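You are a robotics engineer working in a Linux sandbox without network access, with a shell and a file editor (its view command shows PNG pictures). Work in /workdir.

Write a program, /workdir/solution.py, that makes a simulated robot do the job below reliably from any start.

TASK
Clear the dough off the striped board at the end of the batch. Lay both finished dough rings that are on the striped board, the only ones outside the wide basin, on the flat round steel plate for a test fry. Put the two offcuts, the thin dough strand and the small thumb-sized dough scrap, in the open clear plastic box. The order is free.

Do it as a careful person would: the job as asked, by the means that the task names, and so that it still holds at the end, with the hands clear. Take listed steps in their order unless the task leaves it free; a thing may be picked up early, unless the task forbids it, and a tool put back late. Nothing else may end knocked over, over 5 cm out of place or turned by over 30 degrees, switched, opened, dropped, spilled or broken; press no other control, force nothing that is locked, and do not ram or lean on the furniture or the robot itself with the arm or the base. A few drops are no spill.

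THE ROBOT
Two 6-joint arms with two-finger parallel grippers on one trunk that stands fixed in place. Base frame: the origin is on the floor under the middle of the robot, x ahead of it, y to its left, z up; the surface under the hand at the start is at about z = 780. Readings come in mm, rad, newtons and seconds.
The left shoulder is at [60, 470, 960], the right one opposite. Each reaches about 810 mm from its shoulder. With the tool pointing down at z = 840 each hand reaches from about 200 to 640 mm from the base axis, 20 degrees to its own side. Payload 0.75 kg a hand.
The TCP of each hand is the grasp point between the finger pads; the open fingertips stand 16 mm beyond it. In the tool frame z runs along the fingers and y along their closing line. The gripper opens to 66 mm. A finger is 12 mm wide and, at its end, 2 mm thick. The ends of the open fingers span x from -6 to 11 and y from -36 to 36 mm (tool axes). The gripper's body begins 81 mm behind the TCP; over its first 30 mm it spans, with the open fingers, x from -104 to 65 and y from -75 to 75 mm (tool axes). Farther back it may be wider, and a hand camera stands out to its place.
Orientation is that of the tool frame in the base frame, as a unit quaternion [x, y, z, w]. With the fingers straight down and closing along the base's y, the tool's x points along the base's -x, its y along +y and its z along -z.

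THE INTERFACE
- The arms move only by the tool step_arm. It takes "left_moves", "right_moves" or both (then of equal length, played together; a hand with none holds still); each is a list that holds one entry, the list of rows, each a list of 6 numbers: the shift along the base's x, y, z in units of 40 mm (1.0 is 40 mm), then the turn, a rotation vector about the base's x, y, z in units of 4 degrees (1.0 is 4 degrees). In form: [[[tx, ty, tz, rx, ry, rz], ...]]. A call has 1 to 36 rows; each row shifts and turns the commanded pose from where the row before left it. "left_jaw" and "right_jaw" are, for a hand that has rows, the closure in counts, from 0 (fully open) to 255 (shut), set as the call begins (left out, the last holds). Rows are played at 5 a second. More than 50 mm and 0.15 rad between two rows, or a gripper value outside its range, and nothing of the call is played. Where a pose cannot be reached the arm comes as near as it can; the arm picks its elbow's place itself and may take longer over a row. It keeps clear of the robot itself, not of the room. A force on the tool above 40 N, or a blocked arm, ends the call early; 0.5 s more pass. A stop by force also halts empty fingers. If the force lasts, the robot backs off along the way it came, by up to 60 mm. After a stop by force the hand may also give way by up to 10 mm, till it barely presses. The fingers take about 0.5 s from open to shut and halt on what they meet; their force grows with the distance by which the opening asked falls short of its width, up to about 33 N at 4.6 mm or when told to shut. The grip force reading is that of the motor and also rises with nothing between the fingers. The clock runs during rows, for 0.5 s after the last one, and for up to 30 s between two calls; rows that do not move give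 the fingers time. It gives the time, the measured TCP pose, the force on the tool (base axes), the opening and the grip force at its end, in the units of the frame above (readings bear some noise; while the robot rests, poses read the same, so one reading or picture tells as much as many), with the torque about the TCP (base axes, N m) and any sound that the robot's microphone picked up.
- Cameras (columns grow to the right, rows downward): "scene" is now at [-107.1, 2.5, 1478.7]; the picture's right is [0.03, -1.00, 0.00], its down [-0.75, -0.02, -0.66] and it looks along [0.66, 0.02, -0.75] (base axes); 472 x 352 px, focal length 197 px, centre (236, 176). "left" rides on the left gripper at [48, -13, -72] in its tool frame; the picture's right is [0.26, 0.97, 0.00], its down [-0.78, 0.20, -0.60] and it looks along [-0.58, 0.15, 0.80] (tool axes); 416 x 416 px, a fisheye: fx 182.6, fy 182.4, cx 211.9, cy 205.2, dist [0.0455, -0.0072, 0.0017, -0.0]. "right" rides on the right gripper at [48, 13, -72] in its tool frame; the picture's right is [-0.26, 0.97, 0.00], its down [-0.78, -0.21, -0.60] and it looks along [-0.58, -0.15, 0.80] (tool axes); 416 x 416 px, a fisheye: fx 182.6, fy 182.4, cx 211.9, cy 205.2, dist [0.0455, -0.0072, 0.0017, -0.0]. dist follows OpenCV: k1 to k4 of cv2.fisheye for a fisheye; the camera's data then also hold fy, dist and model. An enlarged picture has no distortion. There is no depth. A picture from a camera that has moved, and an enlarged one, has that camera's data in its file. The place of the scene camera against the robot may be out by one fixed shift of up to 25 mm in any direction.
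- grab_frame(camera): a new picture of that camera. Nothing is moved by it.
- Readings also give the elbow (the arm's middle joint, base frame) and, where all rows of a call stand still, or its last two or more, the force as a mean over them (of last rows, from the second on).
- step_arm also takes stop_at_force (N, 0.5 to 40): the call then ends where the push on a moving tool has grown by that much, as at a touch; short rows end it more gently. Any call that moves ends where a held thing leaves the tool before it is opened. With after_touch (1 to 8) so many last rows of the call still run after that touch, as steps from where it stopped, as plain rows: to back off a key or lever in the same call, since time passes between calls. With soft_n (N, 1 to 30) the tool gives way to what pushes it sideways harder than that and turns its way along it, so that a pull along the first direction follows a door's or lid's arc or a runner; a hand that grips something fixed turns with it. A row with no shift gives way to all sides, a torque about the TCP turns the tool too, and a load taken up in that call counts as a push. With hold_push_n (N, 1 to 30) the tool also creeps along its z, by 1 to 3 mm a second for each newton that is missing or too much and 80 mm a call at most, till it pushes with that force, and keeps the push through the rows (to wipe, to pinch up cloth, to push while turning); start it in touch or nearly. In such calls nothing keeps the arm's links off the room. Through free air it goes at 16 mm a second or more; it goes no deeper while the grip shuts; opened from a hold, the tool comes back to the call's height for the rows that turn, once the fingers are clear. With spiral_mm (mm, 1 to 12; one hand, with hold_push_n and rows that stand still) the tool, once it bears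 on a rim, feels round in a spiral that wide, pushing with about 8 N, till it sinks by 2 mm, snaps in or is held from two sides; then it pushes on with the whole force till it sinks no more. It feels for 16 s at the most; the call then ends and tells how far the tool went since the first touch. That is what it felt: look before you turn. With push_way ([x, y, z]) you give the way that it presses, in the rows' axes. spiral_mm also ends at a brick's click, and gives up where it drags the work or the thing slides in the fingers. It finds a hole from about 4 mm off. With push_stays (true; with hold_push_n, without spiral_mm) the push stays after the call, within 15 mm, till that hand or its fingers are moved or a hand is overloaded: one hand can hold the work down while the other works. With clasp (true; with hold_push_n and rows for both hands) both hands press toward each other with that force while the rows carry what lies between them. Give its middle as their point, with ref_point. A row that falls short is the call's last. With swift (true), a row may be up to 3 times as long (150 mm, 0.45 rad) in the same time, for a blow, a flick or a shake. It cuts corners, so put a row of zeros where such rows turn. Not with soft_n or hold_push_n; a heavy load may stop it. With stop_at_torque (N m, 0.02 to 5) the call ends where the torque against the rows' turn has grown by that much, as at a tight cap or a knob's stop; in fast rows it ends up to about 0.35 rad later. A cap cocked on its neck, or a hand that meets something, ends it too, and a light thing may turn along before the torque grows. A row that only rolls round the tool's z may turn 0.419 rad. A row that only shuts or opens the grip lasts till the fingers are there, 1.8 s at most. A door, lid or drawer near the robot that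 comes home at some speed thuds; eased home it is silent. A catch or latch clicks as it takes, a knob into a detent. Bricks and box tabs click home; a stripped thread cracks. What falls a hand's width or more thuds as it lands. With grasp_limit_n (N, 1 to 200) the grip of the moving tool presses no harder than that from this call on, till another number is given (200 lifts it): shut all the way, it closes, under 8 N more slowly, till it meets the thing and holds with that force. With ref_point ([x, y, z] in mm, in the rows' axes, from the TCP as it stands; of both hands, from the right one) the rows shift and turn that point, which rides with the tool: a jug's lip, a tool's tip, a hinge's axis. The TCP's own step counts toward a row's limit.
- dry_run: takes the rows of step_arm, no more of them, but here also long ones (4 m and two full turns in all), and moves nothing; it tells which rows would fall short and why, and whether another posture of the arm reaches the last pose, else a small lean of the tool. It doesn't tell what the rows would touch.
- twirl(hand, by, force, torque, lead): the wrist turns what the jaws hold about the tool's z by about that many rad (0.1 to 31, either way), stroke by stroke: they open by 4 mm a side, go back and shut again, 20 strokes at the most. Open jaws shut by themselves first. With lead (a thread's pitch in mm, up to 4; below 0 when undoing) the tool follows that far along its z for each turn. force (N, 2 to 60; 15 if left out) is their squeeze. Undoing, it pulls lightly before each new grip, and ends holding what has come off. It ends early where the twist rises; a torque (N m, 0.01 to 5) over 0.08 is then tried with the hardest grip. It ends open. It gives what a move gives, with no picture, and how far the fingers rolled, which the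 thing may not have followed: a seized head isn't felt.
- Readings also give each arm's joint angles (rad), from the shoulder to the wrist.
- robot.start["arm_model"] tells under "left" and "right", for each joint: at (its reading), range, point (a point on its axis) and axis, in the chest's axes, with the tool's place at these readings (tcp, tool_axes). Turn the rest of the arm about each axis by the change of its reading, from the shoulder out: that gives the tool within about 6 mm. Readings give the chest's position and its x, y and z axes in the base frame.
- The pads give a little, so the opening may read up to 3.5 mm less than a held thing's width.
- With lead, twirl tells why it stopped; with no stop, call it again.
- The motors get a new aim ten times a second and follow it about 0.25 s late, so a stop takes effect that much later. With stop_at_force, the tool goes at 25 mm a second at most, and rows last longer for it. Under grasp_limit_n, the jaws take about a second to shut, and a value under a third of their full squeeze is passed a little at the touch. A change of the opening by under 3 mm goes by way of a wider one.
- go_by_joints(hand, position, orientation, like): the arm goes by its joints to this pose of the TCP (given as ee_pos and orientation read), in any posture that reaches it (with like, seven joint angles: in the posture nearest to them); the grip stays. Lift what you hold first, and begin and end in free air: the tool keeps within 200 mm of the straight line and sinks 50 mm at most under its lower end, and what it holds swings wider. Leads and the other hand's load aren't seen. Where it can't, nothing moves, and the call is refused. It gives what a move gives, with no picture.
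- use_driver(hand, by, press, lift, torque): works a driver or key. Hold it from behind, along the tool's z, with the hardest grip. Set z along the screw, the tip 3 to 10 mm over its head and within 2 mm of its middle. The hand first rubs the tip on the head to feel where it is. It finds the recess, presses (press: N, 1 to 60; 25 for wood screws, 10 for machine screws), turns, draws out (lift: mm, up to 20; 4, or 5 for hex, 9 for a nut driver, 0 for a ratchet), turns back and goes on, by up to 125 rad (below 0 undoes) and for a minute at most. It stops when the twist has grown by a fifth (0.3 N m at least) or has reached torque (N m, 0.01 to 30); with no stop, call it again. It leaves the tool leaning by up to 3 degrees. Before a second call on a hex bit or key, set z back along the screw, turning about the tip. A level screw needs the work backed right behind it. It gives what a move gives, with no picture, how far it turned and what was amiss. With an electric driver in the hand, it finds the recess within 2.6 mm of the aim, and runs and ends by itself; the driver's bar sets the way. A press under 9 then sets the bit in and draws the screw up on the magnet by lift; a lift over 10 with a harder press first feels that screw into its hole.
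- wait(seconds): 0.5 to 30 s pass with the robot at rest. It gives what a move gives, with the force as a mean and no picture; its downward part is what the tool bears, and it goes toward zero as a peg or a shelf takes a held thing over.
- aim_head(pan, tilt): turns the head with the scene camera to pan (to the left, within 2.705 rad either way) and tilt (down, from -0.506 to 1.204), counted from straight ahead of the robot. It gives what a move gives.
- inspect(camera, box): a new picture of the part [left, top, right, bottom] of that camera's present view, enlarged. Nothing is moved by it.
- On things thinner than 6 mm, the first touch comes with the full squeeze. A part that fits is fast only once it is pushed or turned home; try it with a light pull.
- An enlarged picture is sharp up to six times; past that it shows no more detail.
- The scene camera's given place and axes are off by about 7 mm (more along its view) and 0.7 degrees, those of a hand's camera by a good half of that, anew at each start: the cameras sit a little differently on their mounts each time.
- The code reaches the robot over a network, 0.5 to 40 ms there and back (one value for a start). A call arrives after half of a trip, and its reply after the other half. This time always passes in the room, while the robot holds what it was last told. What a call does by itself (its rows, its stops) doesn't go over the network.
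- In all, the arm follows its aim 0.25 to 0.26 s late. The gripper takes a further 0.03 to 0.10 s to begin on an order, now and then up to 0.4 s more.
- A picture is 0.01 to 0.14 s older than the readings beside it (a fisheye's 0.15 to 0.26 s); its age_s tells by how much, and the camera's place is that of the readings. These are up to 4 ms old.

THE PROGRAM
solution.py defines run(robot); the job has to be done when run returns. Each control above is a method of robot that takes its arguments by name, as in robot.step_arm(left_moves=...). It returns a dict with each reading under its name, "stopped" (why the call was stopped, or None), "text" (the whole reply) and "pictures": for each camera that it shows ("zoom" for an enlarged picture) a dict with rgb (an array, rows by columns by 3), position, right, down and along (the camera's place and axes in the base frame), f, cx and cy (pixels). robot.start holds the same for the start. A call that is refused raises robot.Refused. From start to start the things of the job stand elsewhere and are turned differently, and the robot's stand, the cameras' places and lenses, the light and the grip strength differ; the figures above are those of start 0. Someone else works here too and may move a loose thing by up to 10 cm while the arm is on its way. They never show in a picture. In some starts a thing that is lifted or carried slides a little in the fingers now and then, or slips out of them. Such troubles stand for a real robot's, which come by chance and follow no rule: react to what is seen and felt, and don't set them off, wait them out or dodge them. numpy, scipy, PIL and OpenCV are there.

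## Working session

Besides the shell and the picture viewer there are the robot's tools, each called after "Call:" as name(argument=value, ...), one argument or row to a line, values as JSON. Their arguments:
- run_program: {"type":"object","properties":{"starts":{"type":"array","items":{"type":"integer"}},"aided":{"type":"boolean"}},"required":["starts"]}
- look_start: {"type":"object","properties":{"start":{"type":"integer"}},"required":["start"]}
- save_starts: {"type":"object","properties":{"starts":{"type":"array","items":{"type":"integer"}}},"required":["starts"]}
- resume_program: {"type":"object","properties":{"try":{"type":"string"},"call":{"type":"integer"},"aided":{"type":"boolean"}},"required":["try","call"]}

Start 0 reads:
time_s: 0.0
left_ee_pos: [285.8, 45.4, 1054.4]
left_orientation: [0.001, 1.0, 0.006, -0.004]
left_wrist_force: [0.0, 1.0, -1.7]
left_wrist_torque: [-0.05, -0.04, 0.01]
left_width: 66.0
left_finger_force: 0.1
left_joint angles: [1.08, 0.469, 0.0, 0.922, 0.002, 1.766, 1.079]
left_elbow: [149.1, 302.8, 1201.1]
right_ee_pos: [280.3, -217.0, 1151.0]
right_orientation: [-0.001, 1.0, -0.003, -0.003]
right_wrist_force: [0.2, 0.3, -0.1]
right_wrist_torque: [0.0, -0.03, -0.01]
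right_width: 66.0
right_finger_force: 0.0
right_joint angles: [0.855, -0.03, 0.0, 1.299, 0.0, 1.881, 0.853]
right_elbow: [93.0, -431.9, 1262.0]
chest position: [-0.2, -0.2, 960.0]
chest axes: [[1.0, 0.0, 0.0], [0.0, 1.0, 0.0], [0.0, 0.0, 1.0]]
head pan, tilt: [0.026, 0.853]
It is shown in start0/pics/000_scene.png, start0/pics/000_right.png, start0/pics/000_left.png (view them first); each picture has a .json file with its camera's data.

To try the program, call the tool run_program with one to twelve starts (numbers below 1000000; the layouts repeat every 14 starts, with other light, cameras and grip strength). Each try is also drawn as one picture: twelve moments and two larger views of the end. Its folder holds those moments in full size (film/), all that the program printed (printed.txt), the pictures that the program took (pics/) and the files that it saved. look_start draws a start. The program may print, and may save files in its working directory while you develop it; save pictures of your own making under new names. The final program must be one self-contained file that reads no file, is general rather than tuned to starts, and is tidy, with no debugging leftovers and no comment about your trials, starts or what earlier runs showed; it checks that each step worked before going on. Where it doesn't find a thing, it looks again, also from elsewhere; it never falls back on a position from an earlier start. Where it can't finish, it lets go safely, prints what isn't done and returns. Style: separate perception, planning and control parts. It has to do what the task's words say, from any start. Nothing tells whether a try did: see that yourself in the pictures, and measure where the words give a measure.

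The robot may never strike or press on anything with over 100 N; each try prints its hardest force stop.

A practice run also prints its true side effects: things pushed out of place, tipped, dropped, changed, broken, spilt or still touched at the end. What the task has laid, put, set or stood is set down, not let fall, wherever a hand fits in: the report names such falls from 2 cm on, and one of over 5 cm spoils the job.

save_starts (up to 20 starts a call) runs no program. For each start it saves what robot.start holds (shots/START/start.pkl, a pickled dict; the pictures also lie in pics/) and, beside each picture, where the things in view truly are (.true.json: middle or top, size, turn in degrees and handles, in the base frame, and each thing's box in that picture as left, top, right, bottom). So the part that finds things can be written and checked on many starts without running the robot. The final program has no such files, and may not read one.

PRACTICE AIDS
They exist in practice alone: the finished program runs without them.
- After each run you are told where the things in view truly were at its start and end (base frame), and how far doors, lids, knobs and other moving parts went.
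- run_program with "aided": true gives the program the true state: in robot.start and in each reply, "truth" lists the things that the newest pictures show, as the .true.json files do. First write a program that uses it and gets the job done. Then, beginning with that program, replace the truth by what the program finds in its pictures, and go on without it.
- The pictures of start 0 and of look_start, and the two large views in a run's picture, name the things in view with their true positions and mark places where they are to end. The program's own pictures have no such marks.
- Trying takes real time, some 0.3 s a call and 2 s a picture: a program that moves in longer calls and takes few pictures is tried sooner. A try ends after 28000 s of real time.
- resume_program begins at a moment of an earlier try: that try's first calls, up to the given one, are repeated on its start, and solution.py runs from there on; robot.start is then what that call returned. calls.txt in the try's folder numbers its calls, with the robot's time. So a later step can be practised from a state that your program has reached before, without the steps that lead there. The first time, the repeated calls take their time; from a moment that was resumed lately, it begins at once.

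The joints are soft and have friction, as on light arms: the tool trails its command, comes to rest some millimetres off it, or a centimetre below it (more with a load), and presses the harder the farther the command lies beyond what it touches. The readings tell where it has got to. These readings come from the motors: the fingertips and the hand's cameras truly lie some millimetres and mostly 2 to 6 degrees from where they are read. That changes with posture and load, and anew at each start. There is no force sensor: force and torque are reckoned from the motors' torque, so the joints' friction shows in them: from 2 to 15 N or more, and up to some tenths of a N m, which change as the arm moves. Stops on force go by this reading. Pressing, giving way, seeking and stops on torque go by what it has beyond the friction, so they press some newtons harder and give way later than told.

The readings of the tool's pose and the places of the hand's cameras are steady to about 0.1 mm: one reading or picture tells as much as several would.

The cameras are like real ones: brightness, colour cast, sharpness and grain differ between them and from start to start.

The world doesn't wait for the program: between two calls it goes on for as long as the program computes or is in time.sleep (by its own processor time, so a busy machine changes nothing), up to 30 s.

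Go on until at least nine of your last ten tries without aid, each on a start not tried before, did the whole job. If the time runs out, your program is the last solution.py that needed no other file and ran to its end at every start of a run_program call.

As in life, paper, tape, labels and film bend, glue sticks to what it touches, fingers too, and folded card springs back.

```bash
cd /workdir; ls -laR . | head -50; cat start0/pics/*.json; nproc; python3 -V; pip list 2>/dev/null
```

```text
.:
total 16
drwxr-xr-x  4 agent agent 4096 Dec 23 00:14 .
drwxr-xr-x 22 root  root  4096 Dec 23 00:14 ..
drwxr-xr-x  2 agent agent 4096 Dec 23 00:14 pics
drwxr-xr-x  3 agent agent 4096 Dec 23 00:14 start0

./pics:
total 8
drwxr-xr-x 2 agent agent 4096 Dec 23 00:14 .
drwxr-xr-x 4 agent agent 4096 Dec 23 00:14 ..

./start0:
total 12
drwxr-xr-x 3 agent agent 4096 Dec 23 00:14 .
drwxr-xr-x 4 agent agent 4096 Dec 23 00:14 ..
drwxr-xr-x 2 agent agent 4096 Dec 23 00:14 pics

./start0/pics:
total 708
drwxr-xr-x 2 agent agent   4096 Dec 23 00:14 .
drwxr-xr-x 3 agent agent   4096 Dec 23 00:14 ..
-rw-r--r-- 1 agent agent    268 Jan  1  1970 000_left.json
-rw-r--r-- 1 agent agent 250072 Jan  1  1970 000_left.png
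-rw-r--r-- 1 agent agent    271 Jan  1  1970 000_right.json
-rw-r--r-- 1 agent agent 216707 Jan  1  1970 000_right.png
-rw-r--r-- 1 agent agent    195 Jan  1  1970 000_scene.json
-rw-r--r-- 1 agent agent 232929 Jan  1  1970 000_scene.png
{"position": [238.0, 31.1, 1127.4], "right": [-0.2538, 0.9671, 0.015], "down": [0.7813, 0.1957, 0.5927], "along": [0.5702, 0.1621, -0.8053], "f": 182.6, "cx": 211.9, "cy": 205.2, "fy": 182.4, "dist": [0.0455, -0.0072, 0.0017, -0.0], "model": "fisheye", "age_s": 0.208}{"position": [232.3, -203.3, 1223.9], "right": [0.2554, 0.9668, -0.0077], "down": [0.7787, -0.201, 0.5943], "along": [0.573, -0.1577, -0.8043], "f": 182.6, "cx": 211.9, "cy": 205.2, "fy": 182.4, "dist": [0.0455, -0.0072, 0.0017, -0.0], "model": "fisheye", "age_s": 0.187}{"position": [-107.1, 2.5, 1478.7], "right": [0.0257, -0.9997, 0.0], "down": [-0.7528, -0.0194, -0.6579], "along": [0.6577, 0.0169, -0.7531], "f": 197.1, "cx": 236.0, "cy": 176.0, "age_s": 0.087}2
Python 3.13.15
```

View /workdir/start0/pics/000_scene.png

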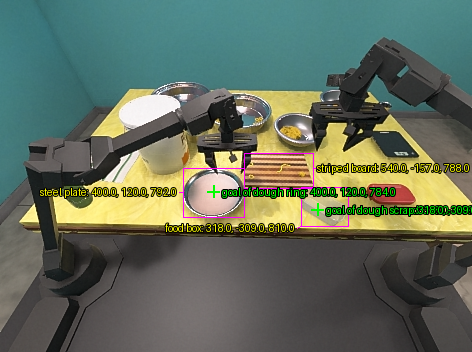

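View /workdir/start0/pics/000_right.png

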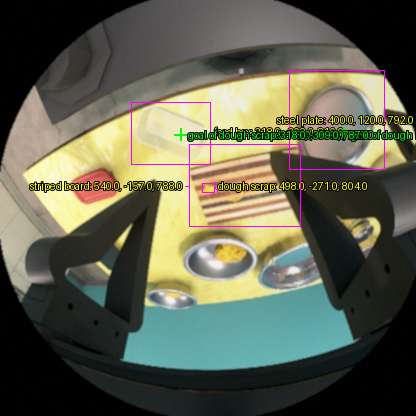

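View /workdir/start0/pics/000_left.png

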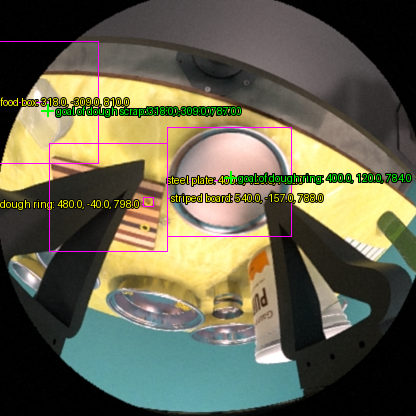

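Call:
save_starts(
  starts=[0,1,2,3,4,5,6,7,8,9,10,11,12,13],
)

```text
shots/0: start.pkl, pics/000_scene.true.json, pics/000_right.true.json, pics/000_left.true.json
shots/1: start.pkl, pics/000_scene.true.json, pics/000_right.true.json, pics/000_left.true.json
shots/2: start.pkl, pics/000_scene.true.json, pics/000_right.true.json, pics/000_left.true.json
shots/3: start.pkl, pics/000_scene.true.json, pics/000_right.true.json, pics/000_left.true.json
shots/4: start.pkl, pics/000_scene.true.json, pics/000_right.true.json, pics/000_left.true.json
shots/5: start.pkl, pics/000_scene.true.json, pics/000_right.true.json, pics/000_left.true.json
shots/6: start.pkl, pics/000_scene.true.json, pics/000_right.true.json, pics/000_left.true.json
shots/7: start.pkl, pics/000_scene.true.json, pics/000_right.true.json, pics/000_left.true.json
shots/8: start.pkl, pics/000_scene.true.json, pics/000_right.true.json, pics/000_left.true.json
shots/9: start.pkl, pics/000_scene.true.json, pics/000_right.true.json, pics/000_left.true.json
shots/10: start.pkl, pics/000_scene.true.json, pics/000_right.true.json, pics/000_left.true.json
shots/11: start.pkl, pics/000_scene.true.json, pics/000_right.true.json, pics/000_left.true.json
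shots/12: start.pkl, pics/000_scene.true.json, pics/000_right.true.json, pics/000_left.true.json
shots/13: start.pkl, pics/000_scene.true.json, pics/000_right.true.json, pics/000_left.true.json
```

```bash
cd /workdir; ls -R shots | head -40; cat shots/0/pics/*true.json; python3 -c "
import pickle,pprint
d=pickle.load(open('shots/0/start.pkl','rb'))
for k,v in d.items():
    if k!='pictures': print(k,':',v)
print(d['pictures']['left'].keys())
import cv2,scipy,numpy;print(cv2.__version__,scipy.__version__,numpy.__version__)
"; free -g; python3 -c "import torch"; python3 -c "import sklearn"; python3 -c "import matplotlib"; which gcc g++ cc
```

```text
shots:
0
1
10
11
12
13
2
3
4
5
6
7
8
9

shots/0:
pics
start.pkl

shots/0/pics:
000_left.json
000_left.png
000_left.true.json
000_right.json
000_right.png
000_right.true.json
000_scene.json
000_scene.png
000_scene.true.json

shots/1:
pics
start.pkl

shots/1/pics:
000_left.json
000_left.png
000_left.true.json
000_right.json
{"time_s": 0.0, "things": [{"name": "steel plate", "top": [400.0, 120.0, 784.0], "size": [166.0, 166.0], "yaw": -90.0}, {"name": "dough ring", "centre": [480.0, -40.0, 798.0], "corners": [[488.0, -47.0, 796.0], [487.0, -30.0, 796.0], [469.0, -37.0, 796.0], [473.0, -49.0, 796.0]], "top_z": 800.0, "box": [143, 197, 153, 206]}, {"name": "food box", "centre": [318.0, -309.0, 810.0], "size": [162.0, 90.0, 61.0], "yaw": 50.0, "tilt": 0, "foot_top_z": [780.0, 841.0], "box": [-3, 41, 98, 163]}, {"name": "dough scrap", "centre": [498.0, -271.0, 804.0], "corners": [[508.0, -268.0, 805.0], [496.0, -254.0, 804.0], [484.0, -275.0, 800.0], [501.0, -289.0, 804.0]], "top_z": 813.0}, {"name": "steel plate", "centre": [400.0, 120.0, 792.0], "size": [256.0, 252.0, 25.0], "yaw": -90.0, "tilt": 0, "foot_top_z": [780.0, 805.0],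 "box": [167, 127, 291, 236]}, {"name": "striped board", "centre": [540.0, -157.0, 788.0], "size": [306.0, 210.0, 16.0], "yaw": -90.0, "tilt": 0, "foot_top_z": [780.0, 796.0], "box": [49, 143, 167, 251]}]}{"time_s": 0.0, "things": [{"name": "steel plate", "top": [400.0, 120.0, 784.0], "size": [166.0, 166.0], "yaw": -90.0}, {"name": "dough ring", "centre": [480.0, -40.0, 798.0], "corners": [[488.0, -47.0, 796.0], [487.0, -30.0, 796.0], [469.0, -37.0, 796.0], [473.0, -49.0, 796.0]], "top_z": 800.0}, {"name": "food box", "centre": [318.0, -309.0, 810.0], "size": [162.0, 90.0, 61.0], "yaw": 50.0, "tilt": 0, "foot_top_z": [780.0, 841.0], "box": [131, 102, 210, 164]}, {"name": "dough scrap", "centre": [498.0, -271.0, 804.0], "corners": [[508.0, -268.0, 805.0], [496.0, -254.0, 804.0], [484.0, -275.0, 800.0], [501.0, -289.0, 804.0]], "top_z": 813.0, "box": [202, 183, 214, 192]}, {"name": "steel plate", "centre": [400.0, 120.0, 792.0], "size": [256.0, 252.0, 25.0], "yaw": -90.0, "tilt": 0, "foot_top_z": [780.0, 805.0], "box": [289, 70, 384, 169]}, {"name": "striped board", "centre": [540.0, -157.0, 788.0], "size": [306.0, 210.0, 16.0], "yaw": -90.0, "tilt": 0, "foot_top_z": [780.0, 796.0], "box": [189, 144, 300, 226]}]}{"time_s": 0.0, "things": [{"name": "steel plate", "top": [400.0, 120.0, 784.0], "size": [166.0, 166.0], "yaw": -90.0}, {"name": "dough ring", "centre": [480.0, -40.0, 798.0], "corners": [[488.0, -47.0, 796.0], [487.0, -30.0, 796.0], [469.0, -37.0, 796.0], [473.0, -49.0, 796.0]], "top_z": 800.0}, {"name": "food box", "centre": [318.0, -309.0, 810.0], "size": [162.0, 90.0, 61.0], "yaw": 50.0, "tilt": 0, "foot_top_z": [780.0, 841.0], "box": [301, 187, 348, 226]}, {"name": "dough scrap", "centre": [498.0, -271.0, 804.0], "corners": [[508.0, -268.0, 805.0], [496.0, -254.0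, 804.0], [484.0, -275.0, 800.0], [501.0, -289.0, 804.0]], "top_z": 813.0}, {"name": "steel plate", "centre": [400.0, 120.0, 792.0], "size": [256.0, 252.0, 25.0], "yaw": -90.0, "tilt": 0, "foot_top_z": [780.0, 805.0], "box": [183, 168, 244, 217]}, {"name": "striped board", "centre": [540.0, -157.0, 788.0], "size": [306.0, 210.0, 16.0], "yaw": -90.0, "tilt": 0, "foot_top_z": [780.0, 796.0], "box": [244, 153, 313, 188]}]}stopped : None
text : time_s: 0.0
left_ee_pos: [285.8, 45.4, 1054.4]
left_orientation: [0.001, 1.0, 0.006, -0.004]
left_wrist_force: [0.0, 1.0, -1.7]
left_wrist_torque: [-0.05, -0.04, 0.01]
left_width: 66.0
left_finger_force: 0.1
left_joint angles: [1.08, 0.469, 0.0, 0.922, 0.002, 1.766, 1.079]
left_elbow: [149.1, 302.8, 1201.1]
right_ee_pos: [280.3, -217.0, 1151.0]
right_orientation: [-0.001, 1.0, -0.003, -0.003]
right_wrist_force: [0.2, 0.3, -0.1]
right_wrist_torque: [0.0, -0.03, -0.01]
right_width: 66.0
right_finger_force: 0.0
right_joint angles: [0.855, -0.03, 0.0, 1.299, 0.0, 1.881, 0.853]
right_elbow: [93.0, -431.9, 1262.0]
chest position: [-0.2, -0.2, 960.0]
chest axes: [[1.0, 0.0, 0.0], [0.0, 1.0, 0.0], [0.0, 0.0, 1.0]]
head pan, tilt: [0.026, 0.853]
time_s : 0.0
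left_ee_pos : [285.8, 45.4, 1054.4]
left_orientation : [0.001, 1.0, 0.006, -0.004]
left_wrist_force : [0.0, 1.0, -1.7]
left_wrist_torque : [-0.05, -0.04, 0.01]
left_width : 66.0
left_finger_force : 0.1
left_joint angles : [1.08, 0.469, 0.0, 0.922, 0.002, 1.766, 1.079]
left_elbow : [149.1, 302.8, 1201.1]
right_ee_pos : [280.3, -217.0, 1151.0]
right_orientation : [-0.001, 1.0, -0.003, -0.003]
right_wrist_force : [0.2, 0.3, -0.1]
right_wrist_torque : [0.0, -0.03, -0.01]
right_width : 66.0
right_finger_force : 0.0
right_joint angles : [0.855, -0.03, 0.0, 1.299, 0.0, 1.881, 0.853]
right_elbow : [93.0, -431.9, 1262.0]
chest position : [-0.2, -0.2, 960.0]
chest axes : [[1.0, 0.0, 0.0], [0.0, 1.0, 0.0], [0.0, 0.0, 1.0]]
head pan, tilt : [0.026, 0.853]
arm_model : {'left': {'at': [1.08071, 0.47002, 0.0, 0.92171, 0.00262, 1.7661, 1.07844], 'range': [[-3.05433, 3.05433], [-1.81514, 1.22173], [0.0, 0.0], [0.03491, 3.10669], [-3.05433, 3.05433], [-1.8326, 2.19911], [-3.05433, 3.05433]], 'point': [[60.0, 470.0, -48.0], [60.0, 470.0, 0.0], [60.0, 470.0, 0.0], [148.9, 303.3, 240.5], [241.6, 129.7, 276.2], [287.9, 42.9, 294.0], [286.9, 44.2, 189.2]], 'axis': [[0.0, 0.0, -1.0], [0.8823, 0.4707, 0.0], [0.0, 0.0, 0.0], [0.8823, 0.4707, 0.0], [-0.4632, 0.8681, -0.1782], [0.8825, 0.4703, -0.0025], [0.0098, -0.0131, 0.9999]], 'slides': [False, False, False, False, False, False, False], 'tcp': [286.0, 45.5, 94.3], 'tool_axes': [[-1.0, 0.0018, 0.0091], [0.0019, 0.9999, 0.013], [-0.009, 0.0131, -0.9999]]}, 'right': {'at': [0.85469, -0.02932, 0.0, 1.298, -0.00017, 1.88199, 0.85294], 'range': [[-3.05433, 3.05433], [-1.81514, 1.22173], [0.0, 0.0], [0.03491, 3.10669], [-3.05433, 3.05433], [-1.8326, 2.19911], [-3.05433, 3.05433]], 'point': [[60.0, -470.0, -48.1], [60.0, -470.0, 0.0], [60.0, -470.0, 0.0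], [93.3, -431.7, 301.6], [218.6, -287.7, 361.1], [281.3, -215.7, 390.9], [280.7, -216.4, 286.1]], 'axis': [[0.0, 0.0, 1.0], [-0.7544, 0.6564, 0.0], [0.0, 0.0, 0.0], [-0.7544, 0.6564, 0.0], [0.6267, 0.7203, 0.2975], [-0.7544, 0.6565, -0.0002], [-0.0058, -0.007, -1.0]], 'slides': [False, False, False, False, False, False, False], 'tcp': [280.2, -217.1, 191.1], 'tool_axes': [[-1.0, -0.001, 0.0051], [-0.001, 1.0, -0.007], [-0.005, -0.007, -1.0]]}}
dict_keys(['position', 'right', 'down', 'along', 'f', 'cx', 'cy', 'fy', 'dist', 'model', 'age_s', 'rgb'])
4.12.0 1.16.1 2.3.5
               total        used        free      shared  buff/cache   available
Mem:               3           0           3           0           0           3
Swap:              0           0           0Traceback (most recent call last):
  File "<string>", line 1, in <module>
    import torch
ModuleNotFoundError: No module named 'torch'
Traceback (most recent call last):
  File "<string>", line 1, in <module>
    import sklearn
ModuleNotFoundError: No module named 'sklearn'
Traceback (most recent call last):
  File "<string>", line 1, in <module>
    import matplotlib
ModuleNotFoundError: No module named 'matplotlib'
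which: no gcc in (/usr/local/sbin:/usr/local/bin:/usr/sbin:/usr/bin:/sbin:/bin)
which: no g++ in (/usr/local/sbin:/usr/local/bin:/usr/sbin:/usr/bin:/sbin:/bin)
which: no cc in (/usr/local/sbin:/usr/local/bin:/usr/sbin:/usr/bin:/sbin:/bin)
```

```bash
cd /workdir; mkdir -p tmp; cat > tmp/m.py <<'E'
import cv2,numpy as np,json,pickle
for g,rng in enumerate([range(0,4),range(4,8),range(8,12),range(12,14)]):
    ims=[]
    for s in rng:
        im=cv2.imread(f'shots/{s}/pics/000_scene.png')
        im=cv2.resize(im,None,fx=2,fy=2,interpolation=cv2.INTER_CUBIC)[40:560]
        cv2.putText(im,str(s),(10,30),0,1,(0,0,255),2)
        ims.append(im)
    rows=[np.hstack(ims[i:i+2]) for i in range(0,len(ims),2)]
    cv2.imwrite(f'tmp/m{g}.jpg',np.vstack(rows))
for s in range(14):
    d=pickle.load(open(f'shots/{s}/start.pkl','rb'))
    print(s,d['left_ee_pos'],d['right_ee_pos'],d['pictures']['scene']['position'],d['head pan, tilt'],d['pictures']['scene']['f'])
    for t in json.load(open(f'shots/{s}/pics/000_scene.true.json'))['things']:
        if 'top' in t: continue
        print('    ',t['name'],t.get('centre'),t.get('size',''),t.get('yaw',''),t.get('top_z',''),t.get('foot_top_z',''))
E
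python3 tmp/m.py
```

```text
0 [285.8, 45.4, 1054.4] [280.3, -217.0, 1151.0] [-107.1    2.5 1478.7] [0.026, 0.853] 197.1
     dough ring [480.0, -40.0, 798.0]   800.0 
     food box [318.0, -309.0, 810.0] [162.0, 90.0, 61.0] 50.0  [780.0, 841.0]
     dough scrap [498.0, -271.0, 804.0]   813.0 
     steel plate [400.0, 120.0, 792.0] [256.0, 252.0, 25.0] -90.0  [780.0, 805.0]
     striped board [540.0, -157.0, 788.0] [306.0, 210.0, 16.0] -90.0  [780.0, 796.0]
1 [327.8, 135.0, 1046.3] [320.5, -150.8, 1027.2] [-133.8   18.8 1454.7] [0.251, 1.124] 222.7
     dough ring [510.0, 60.0, 798.0]   800.0 
     dough ring [430.0, 60.0, 798.0]   800.0 
     dough strand [491.0, -90.0, 798.0]   800.0 
     food box [279.0, -181.0, 810.0] [162.0, 90.0, 61.0] -13.0  [780.0, 841.0]
     dough scrap [448.0, -171.0, 804.0]   813.0 
     steel plate [350.0, 220.0, 792.0] [256.0, 252.0, 25.0] -90.0  [780.0, 805.0]
     striped board [490.0, -57.0, 788.0] [306.0, 210.0, 16.0] -90.0  [780.0, 796.0]
     pail lid [550.0, 470.0, 1048.0] [233.0, 233.0, 16.0] -90.0  [1040.0, 1056.0]
     white pail [550.0, 470.0, 916.0] [233.0, 233.0, 272.0] -90.0  [780.0, 1052.0]
     lid [350.0, -520.0, 798.0] [170.0, 98.0, 17.0] -90.0  [790.0, 807.0]
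     pail handle [486.0, 552.0, 982.0]    
2 [273.7, 95.5, 1060.8] [371.0, -192.5, 1026.9] [-118.1  -26.3 1470.2] [-0.288, 0.941] 196.4
     dough ring [480.0, -40.0, 798.0]   800.0 
     dough strand [541.0, -190.0, 798.0]   800.0 
     food box [327.0, -130.0, 810.0] [162.0, 90.0, 61.0] -96.0  [780.0, 841.0]
     dough scrap [498.0, -271.0, 804.0]   813.0 
     striped board [540.0, -157.0, 788.0] [306.0, 210.0, 16.0] -90.0  [780.0, 796.0]
     steel plate [400.0, 120.0, 792.0] [256.0, 252.0, 25.0] -90.0  [780.0, 805.0]
     pail lid [601.0, 369.0, 1048.0] [233.0, 233.0, 16.0] -90.0  [1040.0, 1056.0]
3 [321.7, 148.4, 1047.4] [340.2, -98.7, 1047.9] [-129.4   18.8 1457.9] [0.237, 1.082] 198.6
     dough ring [510.0, 60.0, 798.0]   800.0 
     dough ring [430.0, 60.0, 798.0]   800.0 
     dough strand [491.0, -90.0, 798.0]   800.0 
     food box [287.0, -195.0, 810.0] [162.0, 90.0, 61.0] -104.0  [780.0, 841.0]
     dough scrap [448.0, -171.0, 804.0]   813.0 
     steel plate [350.0, 220.0, 792.0] [256.0, 252.0, 25.0] -90.0  [780.0, 805.0]
     striped board [490.0, -57.0, 788.0] [306.0, 210.0, 16.0] -90.0  [780.0, 796.0]
     pail lid [550.0, 470.0, 1048.0] [233.0, 233.0, 16.0] -90.0  [1040.0, 1056.0]
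     white pail [550.0, 470.0, 916.0] [233.0, 233.0, 272.0] -90.0  [780.0, 1052.0]
     pail handle [486.0, 552.0, 982.0]    
4 [299.9, 189.4, 1089.4] [341.8, -92.5, 1025.9] [-115.5   17.2 1470.5] [0.185, 0.937] 202.7
     dough ring [430.0, 60.0, 798.0]   800.0 
     dough strand [491.0, -90.0, 798.0]   800.0 
     food box [264.0, -160.0, 810.0] [162.0, 90.0, 61.0] 109.0  [780.0, 841.0]
     dough scrap [448.0, -171.0, 804.0]   813.0 
     striped board [490.0, -57.0, 788.0] [306.0, 210.0, 16.0] -90.0  [780.0, 796.0]
     steel plate [350.0, 220.0, 792.0] [256.0, 252.0, 25.0] -90.0  [780.0, 805.0]
     pail lid [550.0, 470.0, 1048.0] [233.0, 233.0, 16.0] -90.0  [1040.0, 1056.0]
     white pail [550.0, 470.0, 916.0] [233.0, 233.0, 272.0] -90.0  [780.0, 1052.0]
     pail handle [486.0, 552.0, 982.0]    
     dough lump [730.0, -162.0, 812.0]   843.0 
5 [373.4, 188.9, 1026.4] [335.7, -112.8, 1026.5] [-120.1  -10.5 1464.9] [-0.12, 1.0] 232.8
     dough strand [541.0, -90.0, 798.0]   800.0 
     food box [362.0, -204.0, 810.0] [162.0, 90.0, 61.0] -89.0  [780.0, 841.0]
     dough scrap [498.0, -171.0, 804.0]   813.0 
     steel plate [400.0, 220.0, 792.0] [256.0, 252.0, 25.0] -90.0  [780.0, 805.0]
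     striped board [540.0, -57.0, 788.0] [306.0, 210.0, 16.0] -90.0  [780.0, 796.0]
     pail lid [600.0, 470.0, 1048.0] [233.0, 233.0, 16.0] -90.0  [1040.0, 1056.0]
     white pail [600.0, 470.0, 916.0] [233.0, 233.0, 272.0] -90.0  [780.0, 1052.0]
     pail handle [536.0, 552.0, 982.0]    
6 [305.2, 180.0, 1099.5] [271.4, -101.7, 1066.1] [-105.   -21.2 1484.6] [-0.206, 0.794] 223.2
     dough strand [491.0, -90.0, 798.0]   800.0 
     food box [264.0, -194.0, 810.0] [162.0, 90.0, 61.0] -84.0  [780.0, 841.0]
     dough scrap [448.0, -171.0, 804.0]   813.0 
     steel plate [350.0, 220.0, 792.0] [256.0, 252.0, 25.0] -90.0  [780.0, 805.0]
     striped board [490.0, -57.0, 788.0] [306.0, 210.0, 16.0] -90.0  [780.0, 796.0]
     pail lid [550.0, 470.0, 1048.0] [233.0, 233.0, 16.0] -90.0  [1040.0, 1056.0]
     white pail [550.0, 470.0, 916.0] [233.0, 233.0, 272.0] -90.0  [780.0, 1052.0]
     pail handle [486.0, 552.0, 982.0]    
7 [328.3, 133.1, 1051.2] [325.8, -138.8, 1026.5] [-130.7   -2.6 1455.1] [-0.033, 1.119] 186.5
     dough ring [510.0, 60.0, 798.0]   800.0 
     dough ring [430.0, 60.0, 798.0]   800.0 
     dough strand [491.0, -90.0, 798.0]   800.0 
     food box [276.0, -220.0, 810.0] [162.0, 90.0, 61.0] -109.0  [780.0, 841.0]
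     dough scrap [448.0, -171.0, 804.0]   813.0 
     steel plate [350.0, 220.0, 792.0] [256.0, 252.0, 25.0] -90.0  [780.0, 805.0]
     striped board [490.0, -57.0, 788.0] [306.0, 210.0, 16.0] -90.0  [780.0, 796.0]
     pail lid [550.0, 470.0, 1048.0] [233.0, 233.0, 16.0] -90.0  [1040.0, 1056.0]
     white pail [550.0, 470.0, 916.0] [233.0, 233.0, 272.0] -90.0  [780.0, 1052.0]
     lid [350.0, -520.0, 798.0] [170.0, 98.0, 17.0] -90.0  [790.0, 807.0]
8 [344.6, 237.9, 1096.1] [340.2, -98.4, 1026.2] [-123.7  -10.2 1461.4] [-0.12, 1.04] 233.6
     dough ring [510.0, 60.0, 798.0]   800.0 
     dough ring [430.0, 60.0, 798.0]   800.0 
     dough strand [491.0, -90.0, 798.0]   800.0 
     food box [264.0, -142.0, 810.0] [162.0, 90.0, 61.0] -86.0  [780.0, 841.0]
     dough scrap [448.0, -171.0, 804.0]   813.0 
     striped board [490.0, -57.0, 788.0] [306.0, 210.0, 16.0] -90.0  [780.0, 796.0]
     pail lid [550.0, 470.0, 1048.0] [233.0, 233.0, 16.0] -90.0  [1040.0, 1056.0]
     steel plate [350.0, 220.0, 792.0] [256.0, 252.0, 25.0] -90.0  [780.0, 805.0]
     pail handle [486.0, 552.0, 982.0]    
     white pail [550.0, 470.0, 916.0] [233.0, 233.0, 272.0] -90.0  [780.0, 1052.0]
     dough lump [730.0, -162.0, 812.0]   843.0 
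9 [318.3, 156.2, 1026.7] [343.9, -82.8, 1025.6] [-106.1  -27.1 1485.2] [-0.262, 0.791] 177.0
     dough ring [510.0, 60.0, 798.0]   800.0 
     dough ring [430.0, 60.0, 798.0]   800.0 
     dough strand [491.0, -90.0, 798.0]   800.0 
     food box [263.0, -140.0, 810.0] [162.0, 90.0, 61.0] 98.0  [780.0, 841.0]
     dough scrap [448.0, -171.0, 804.0]   813.0 
     steel plate [350.0, 220.0, 792.0] [256.0, 252.0, 25.0] -90.0  [780.0, 805.0]
     striped board [490.0, -57.0, 788.0] [306.0, 210.0, 16.0] -90.0  [780.0, 796.0]
     pail lid [550.0, 470.0, 1048.0] [233.0, 233.0, 16.0] -90.0  [1040.0, 1056.0]
     white pail [550.0, 470.0, 916.0] [233.0, 233.0, 272.0] -90.0  [780.0, 1052.0]
     pail handle [486.0, 552.0, 982.0]    
     dough lump [730.0, -162.0, 812.0]   843.0 
10 [316.2, 274.3, 1125.0] [353.1, -30.6, 1025.3] [-133.8   23.6 1455.7] [0.312, 1.112] 190.7
     dough ring [510.0, 60.0, 798.0]   800.0 
     dough ring [430.0, 60.0, 798.0]   800.0 
     dough strand [491.0, -90.0, 798.0]   800.0 
     food box [285.0, -7.0, 810.0] [162.0, 90.0, 61.0] 178.0  [780.0, 841.0]
     dough scrap [448.0, -171.0, 804.0]   813.0 
     striped board [490.0, -57.0, 788.0] [306.0, 210.0, 16.0] -90.0  [780.0, 796.0]
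     pail lid [551.0, 469.0, 1048.0] [233.0, 233.0, 16.0] -90.0  [1040.0, 1056.0]
     steel plate [350.0, 220.0, 792.0] [256.0, 252.0, 25.0] -90.0  [780.0, 805.0]
     pail handle [486.0, 552.0, 982.0]    
     white pail [551.0, 469.0, 916.0] [233.0, 233.0, 272.0] -90.0  [780.0, 1052.0]
     dough lump [730.0, -162.0, 812.0]   843.0 
11 [401.8, 279.9, 1026.9] [343.1, -88.4, 1025.2] [-111.2   26.7 1478.1] [0.272, 0.859] 230.4
     dough ring [560.0, 10.0, 798.0]   800.0 
     dough ring [480.0, 10.0, 798.0]   800.0 
     dough strand [541.0, -140.0, 798.0]   800.0 
     food box [319.0, -33.0, 810.0] [162.0, 90.0, 61.0] -174.0  [780.0, 841.0]
     dough scrap [498.0, -221.0, 804.0]   813.0 
     pail lid [600.0, 420.0, 1048.0] [233.0, 233.0, 16.0] -90.0  [1040.0, 1056.0]
     pail handle [536.0, 502.0, 982.0]    
     steel plate [400.0, 170.0, 792.0] [256.0, 252.0, 25.0] -90.0  [780.0, 805.0]
     white pail [600.0, 420.0, 916.0] [233.0, 233.0, 272.0] -90.0  [780.0, 1052.0]
     striped board [540.0, -107.0, 788.0] [306.0, 210.0, 16.0] -90.0  [780.0, 796.0]
     hanging ring [537.0, 55.0, 785.0]    
     small steel dish [774.0, 300.0, 869.0] [101.0, 101.0, 31.0] -90.0  [854.0, 885.0]
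     small steel tin lid [773.0, 305.0, 846.0] [100.0, 100.0, 15.0] -90.0  [839.0, 854.0]
     bottle cap [340.0, 700.0, 1028.0] [41.0, 41.0, 19.0] -90.0  [1018.0, 1037.0]
     small steel tin [773.0, 305.0, 815.0] [92.0, 92.0, 70.0] -90.0  [780.0, 850.0]
12 [371.7, 191.6, 1026.8] [330.2, -127.2, 1026.0] [-108.6  -20.  1479.4] [-0.201, 0.846] 226.4
     dough ring [430.0, 60.0, 798.0]   800.0 
     dough strand [491.0, -90.0, 798.0]   800.0 
     food box [297.0, -184.0, 810.0] [162.0, 90.0, 61.0] -67.0  [780.0, 841.0]
     dough scrap [448.0, -171.0, 804.0]   813.0 
     steel plate [350.0, 220.0, 792.0] [256.0, 252.0, 25.0] -90.0  [780.0, 805.0]
     striped board [490.0, -57.0, 788.0] [306.0, 210.0, 16.0] -90.0  [780.0, 796.0]
     pail lid [550.0, 470.0, 1048.0] [233.0, 233.0, 16.0] -90.0  [1040.0, 1056.0]
     white pail [550.0, 470.0, 916.0] [233.0, 233.0, 272.0] -90.0  [780.0, 1052.0]
     pail handle [486.0, 552.0, 982.0]    
     small steel dish [724.0, 350.0, 869.0] [101.0, 101.0, 31.0] -90.0  [854.0, 885.0]
     small steel tin lid [723.0, 355.0, 846.0] [100.0, 100.0, 15.0] -90.0  [839.0, 854.0]
     small steel tin [723.0, 355.0, 815.0] [92.0, 92.0, 70.0] -90.0  [780.0, 850.0]
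13 [270.3, 105.3, 1068.8] [334.0, -117.4, 1052.3] [-123.5   17.7 1462.7] [0.209, 1.025] 224.8
     dough ring [480.0, 10.0, 798.0]   800.0 
     dough strand [541.0, -140.0, 798.0]   800.0 
     food box [319.0, -135.0, 810.0] [162.0, 90.0, 61.0] -143.0  [780.0, 841.0]
     dough scrap [498.0, -221.0, 804.0]   813.0 
     steel plate [400.0, 170.0, 792.0] [256.0, 252.0, 25.0] -90.0  [780.0, 805.0]
     striped board [540.0, -107.0, 788.0] [306.0, 210.0, 16.0] -90.0  [780.0, 796.0]
```

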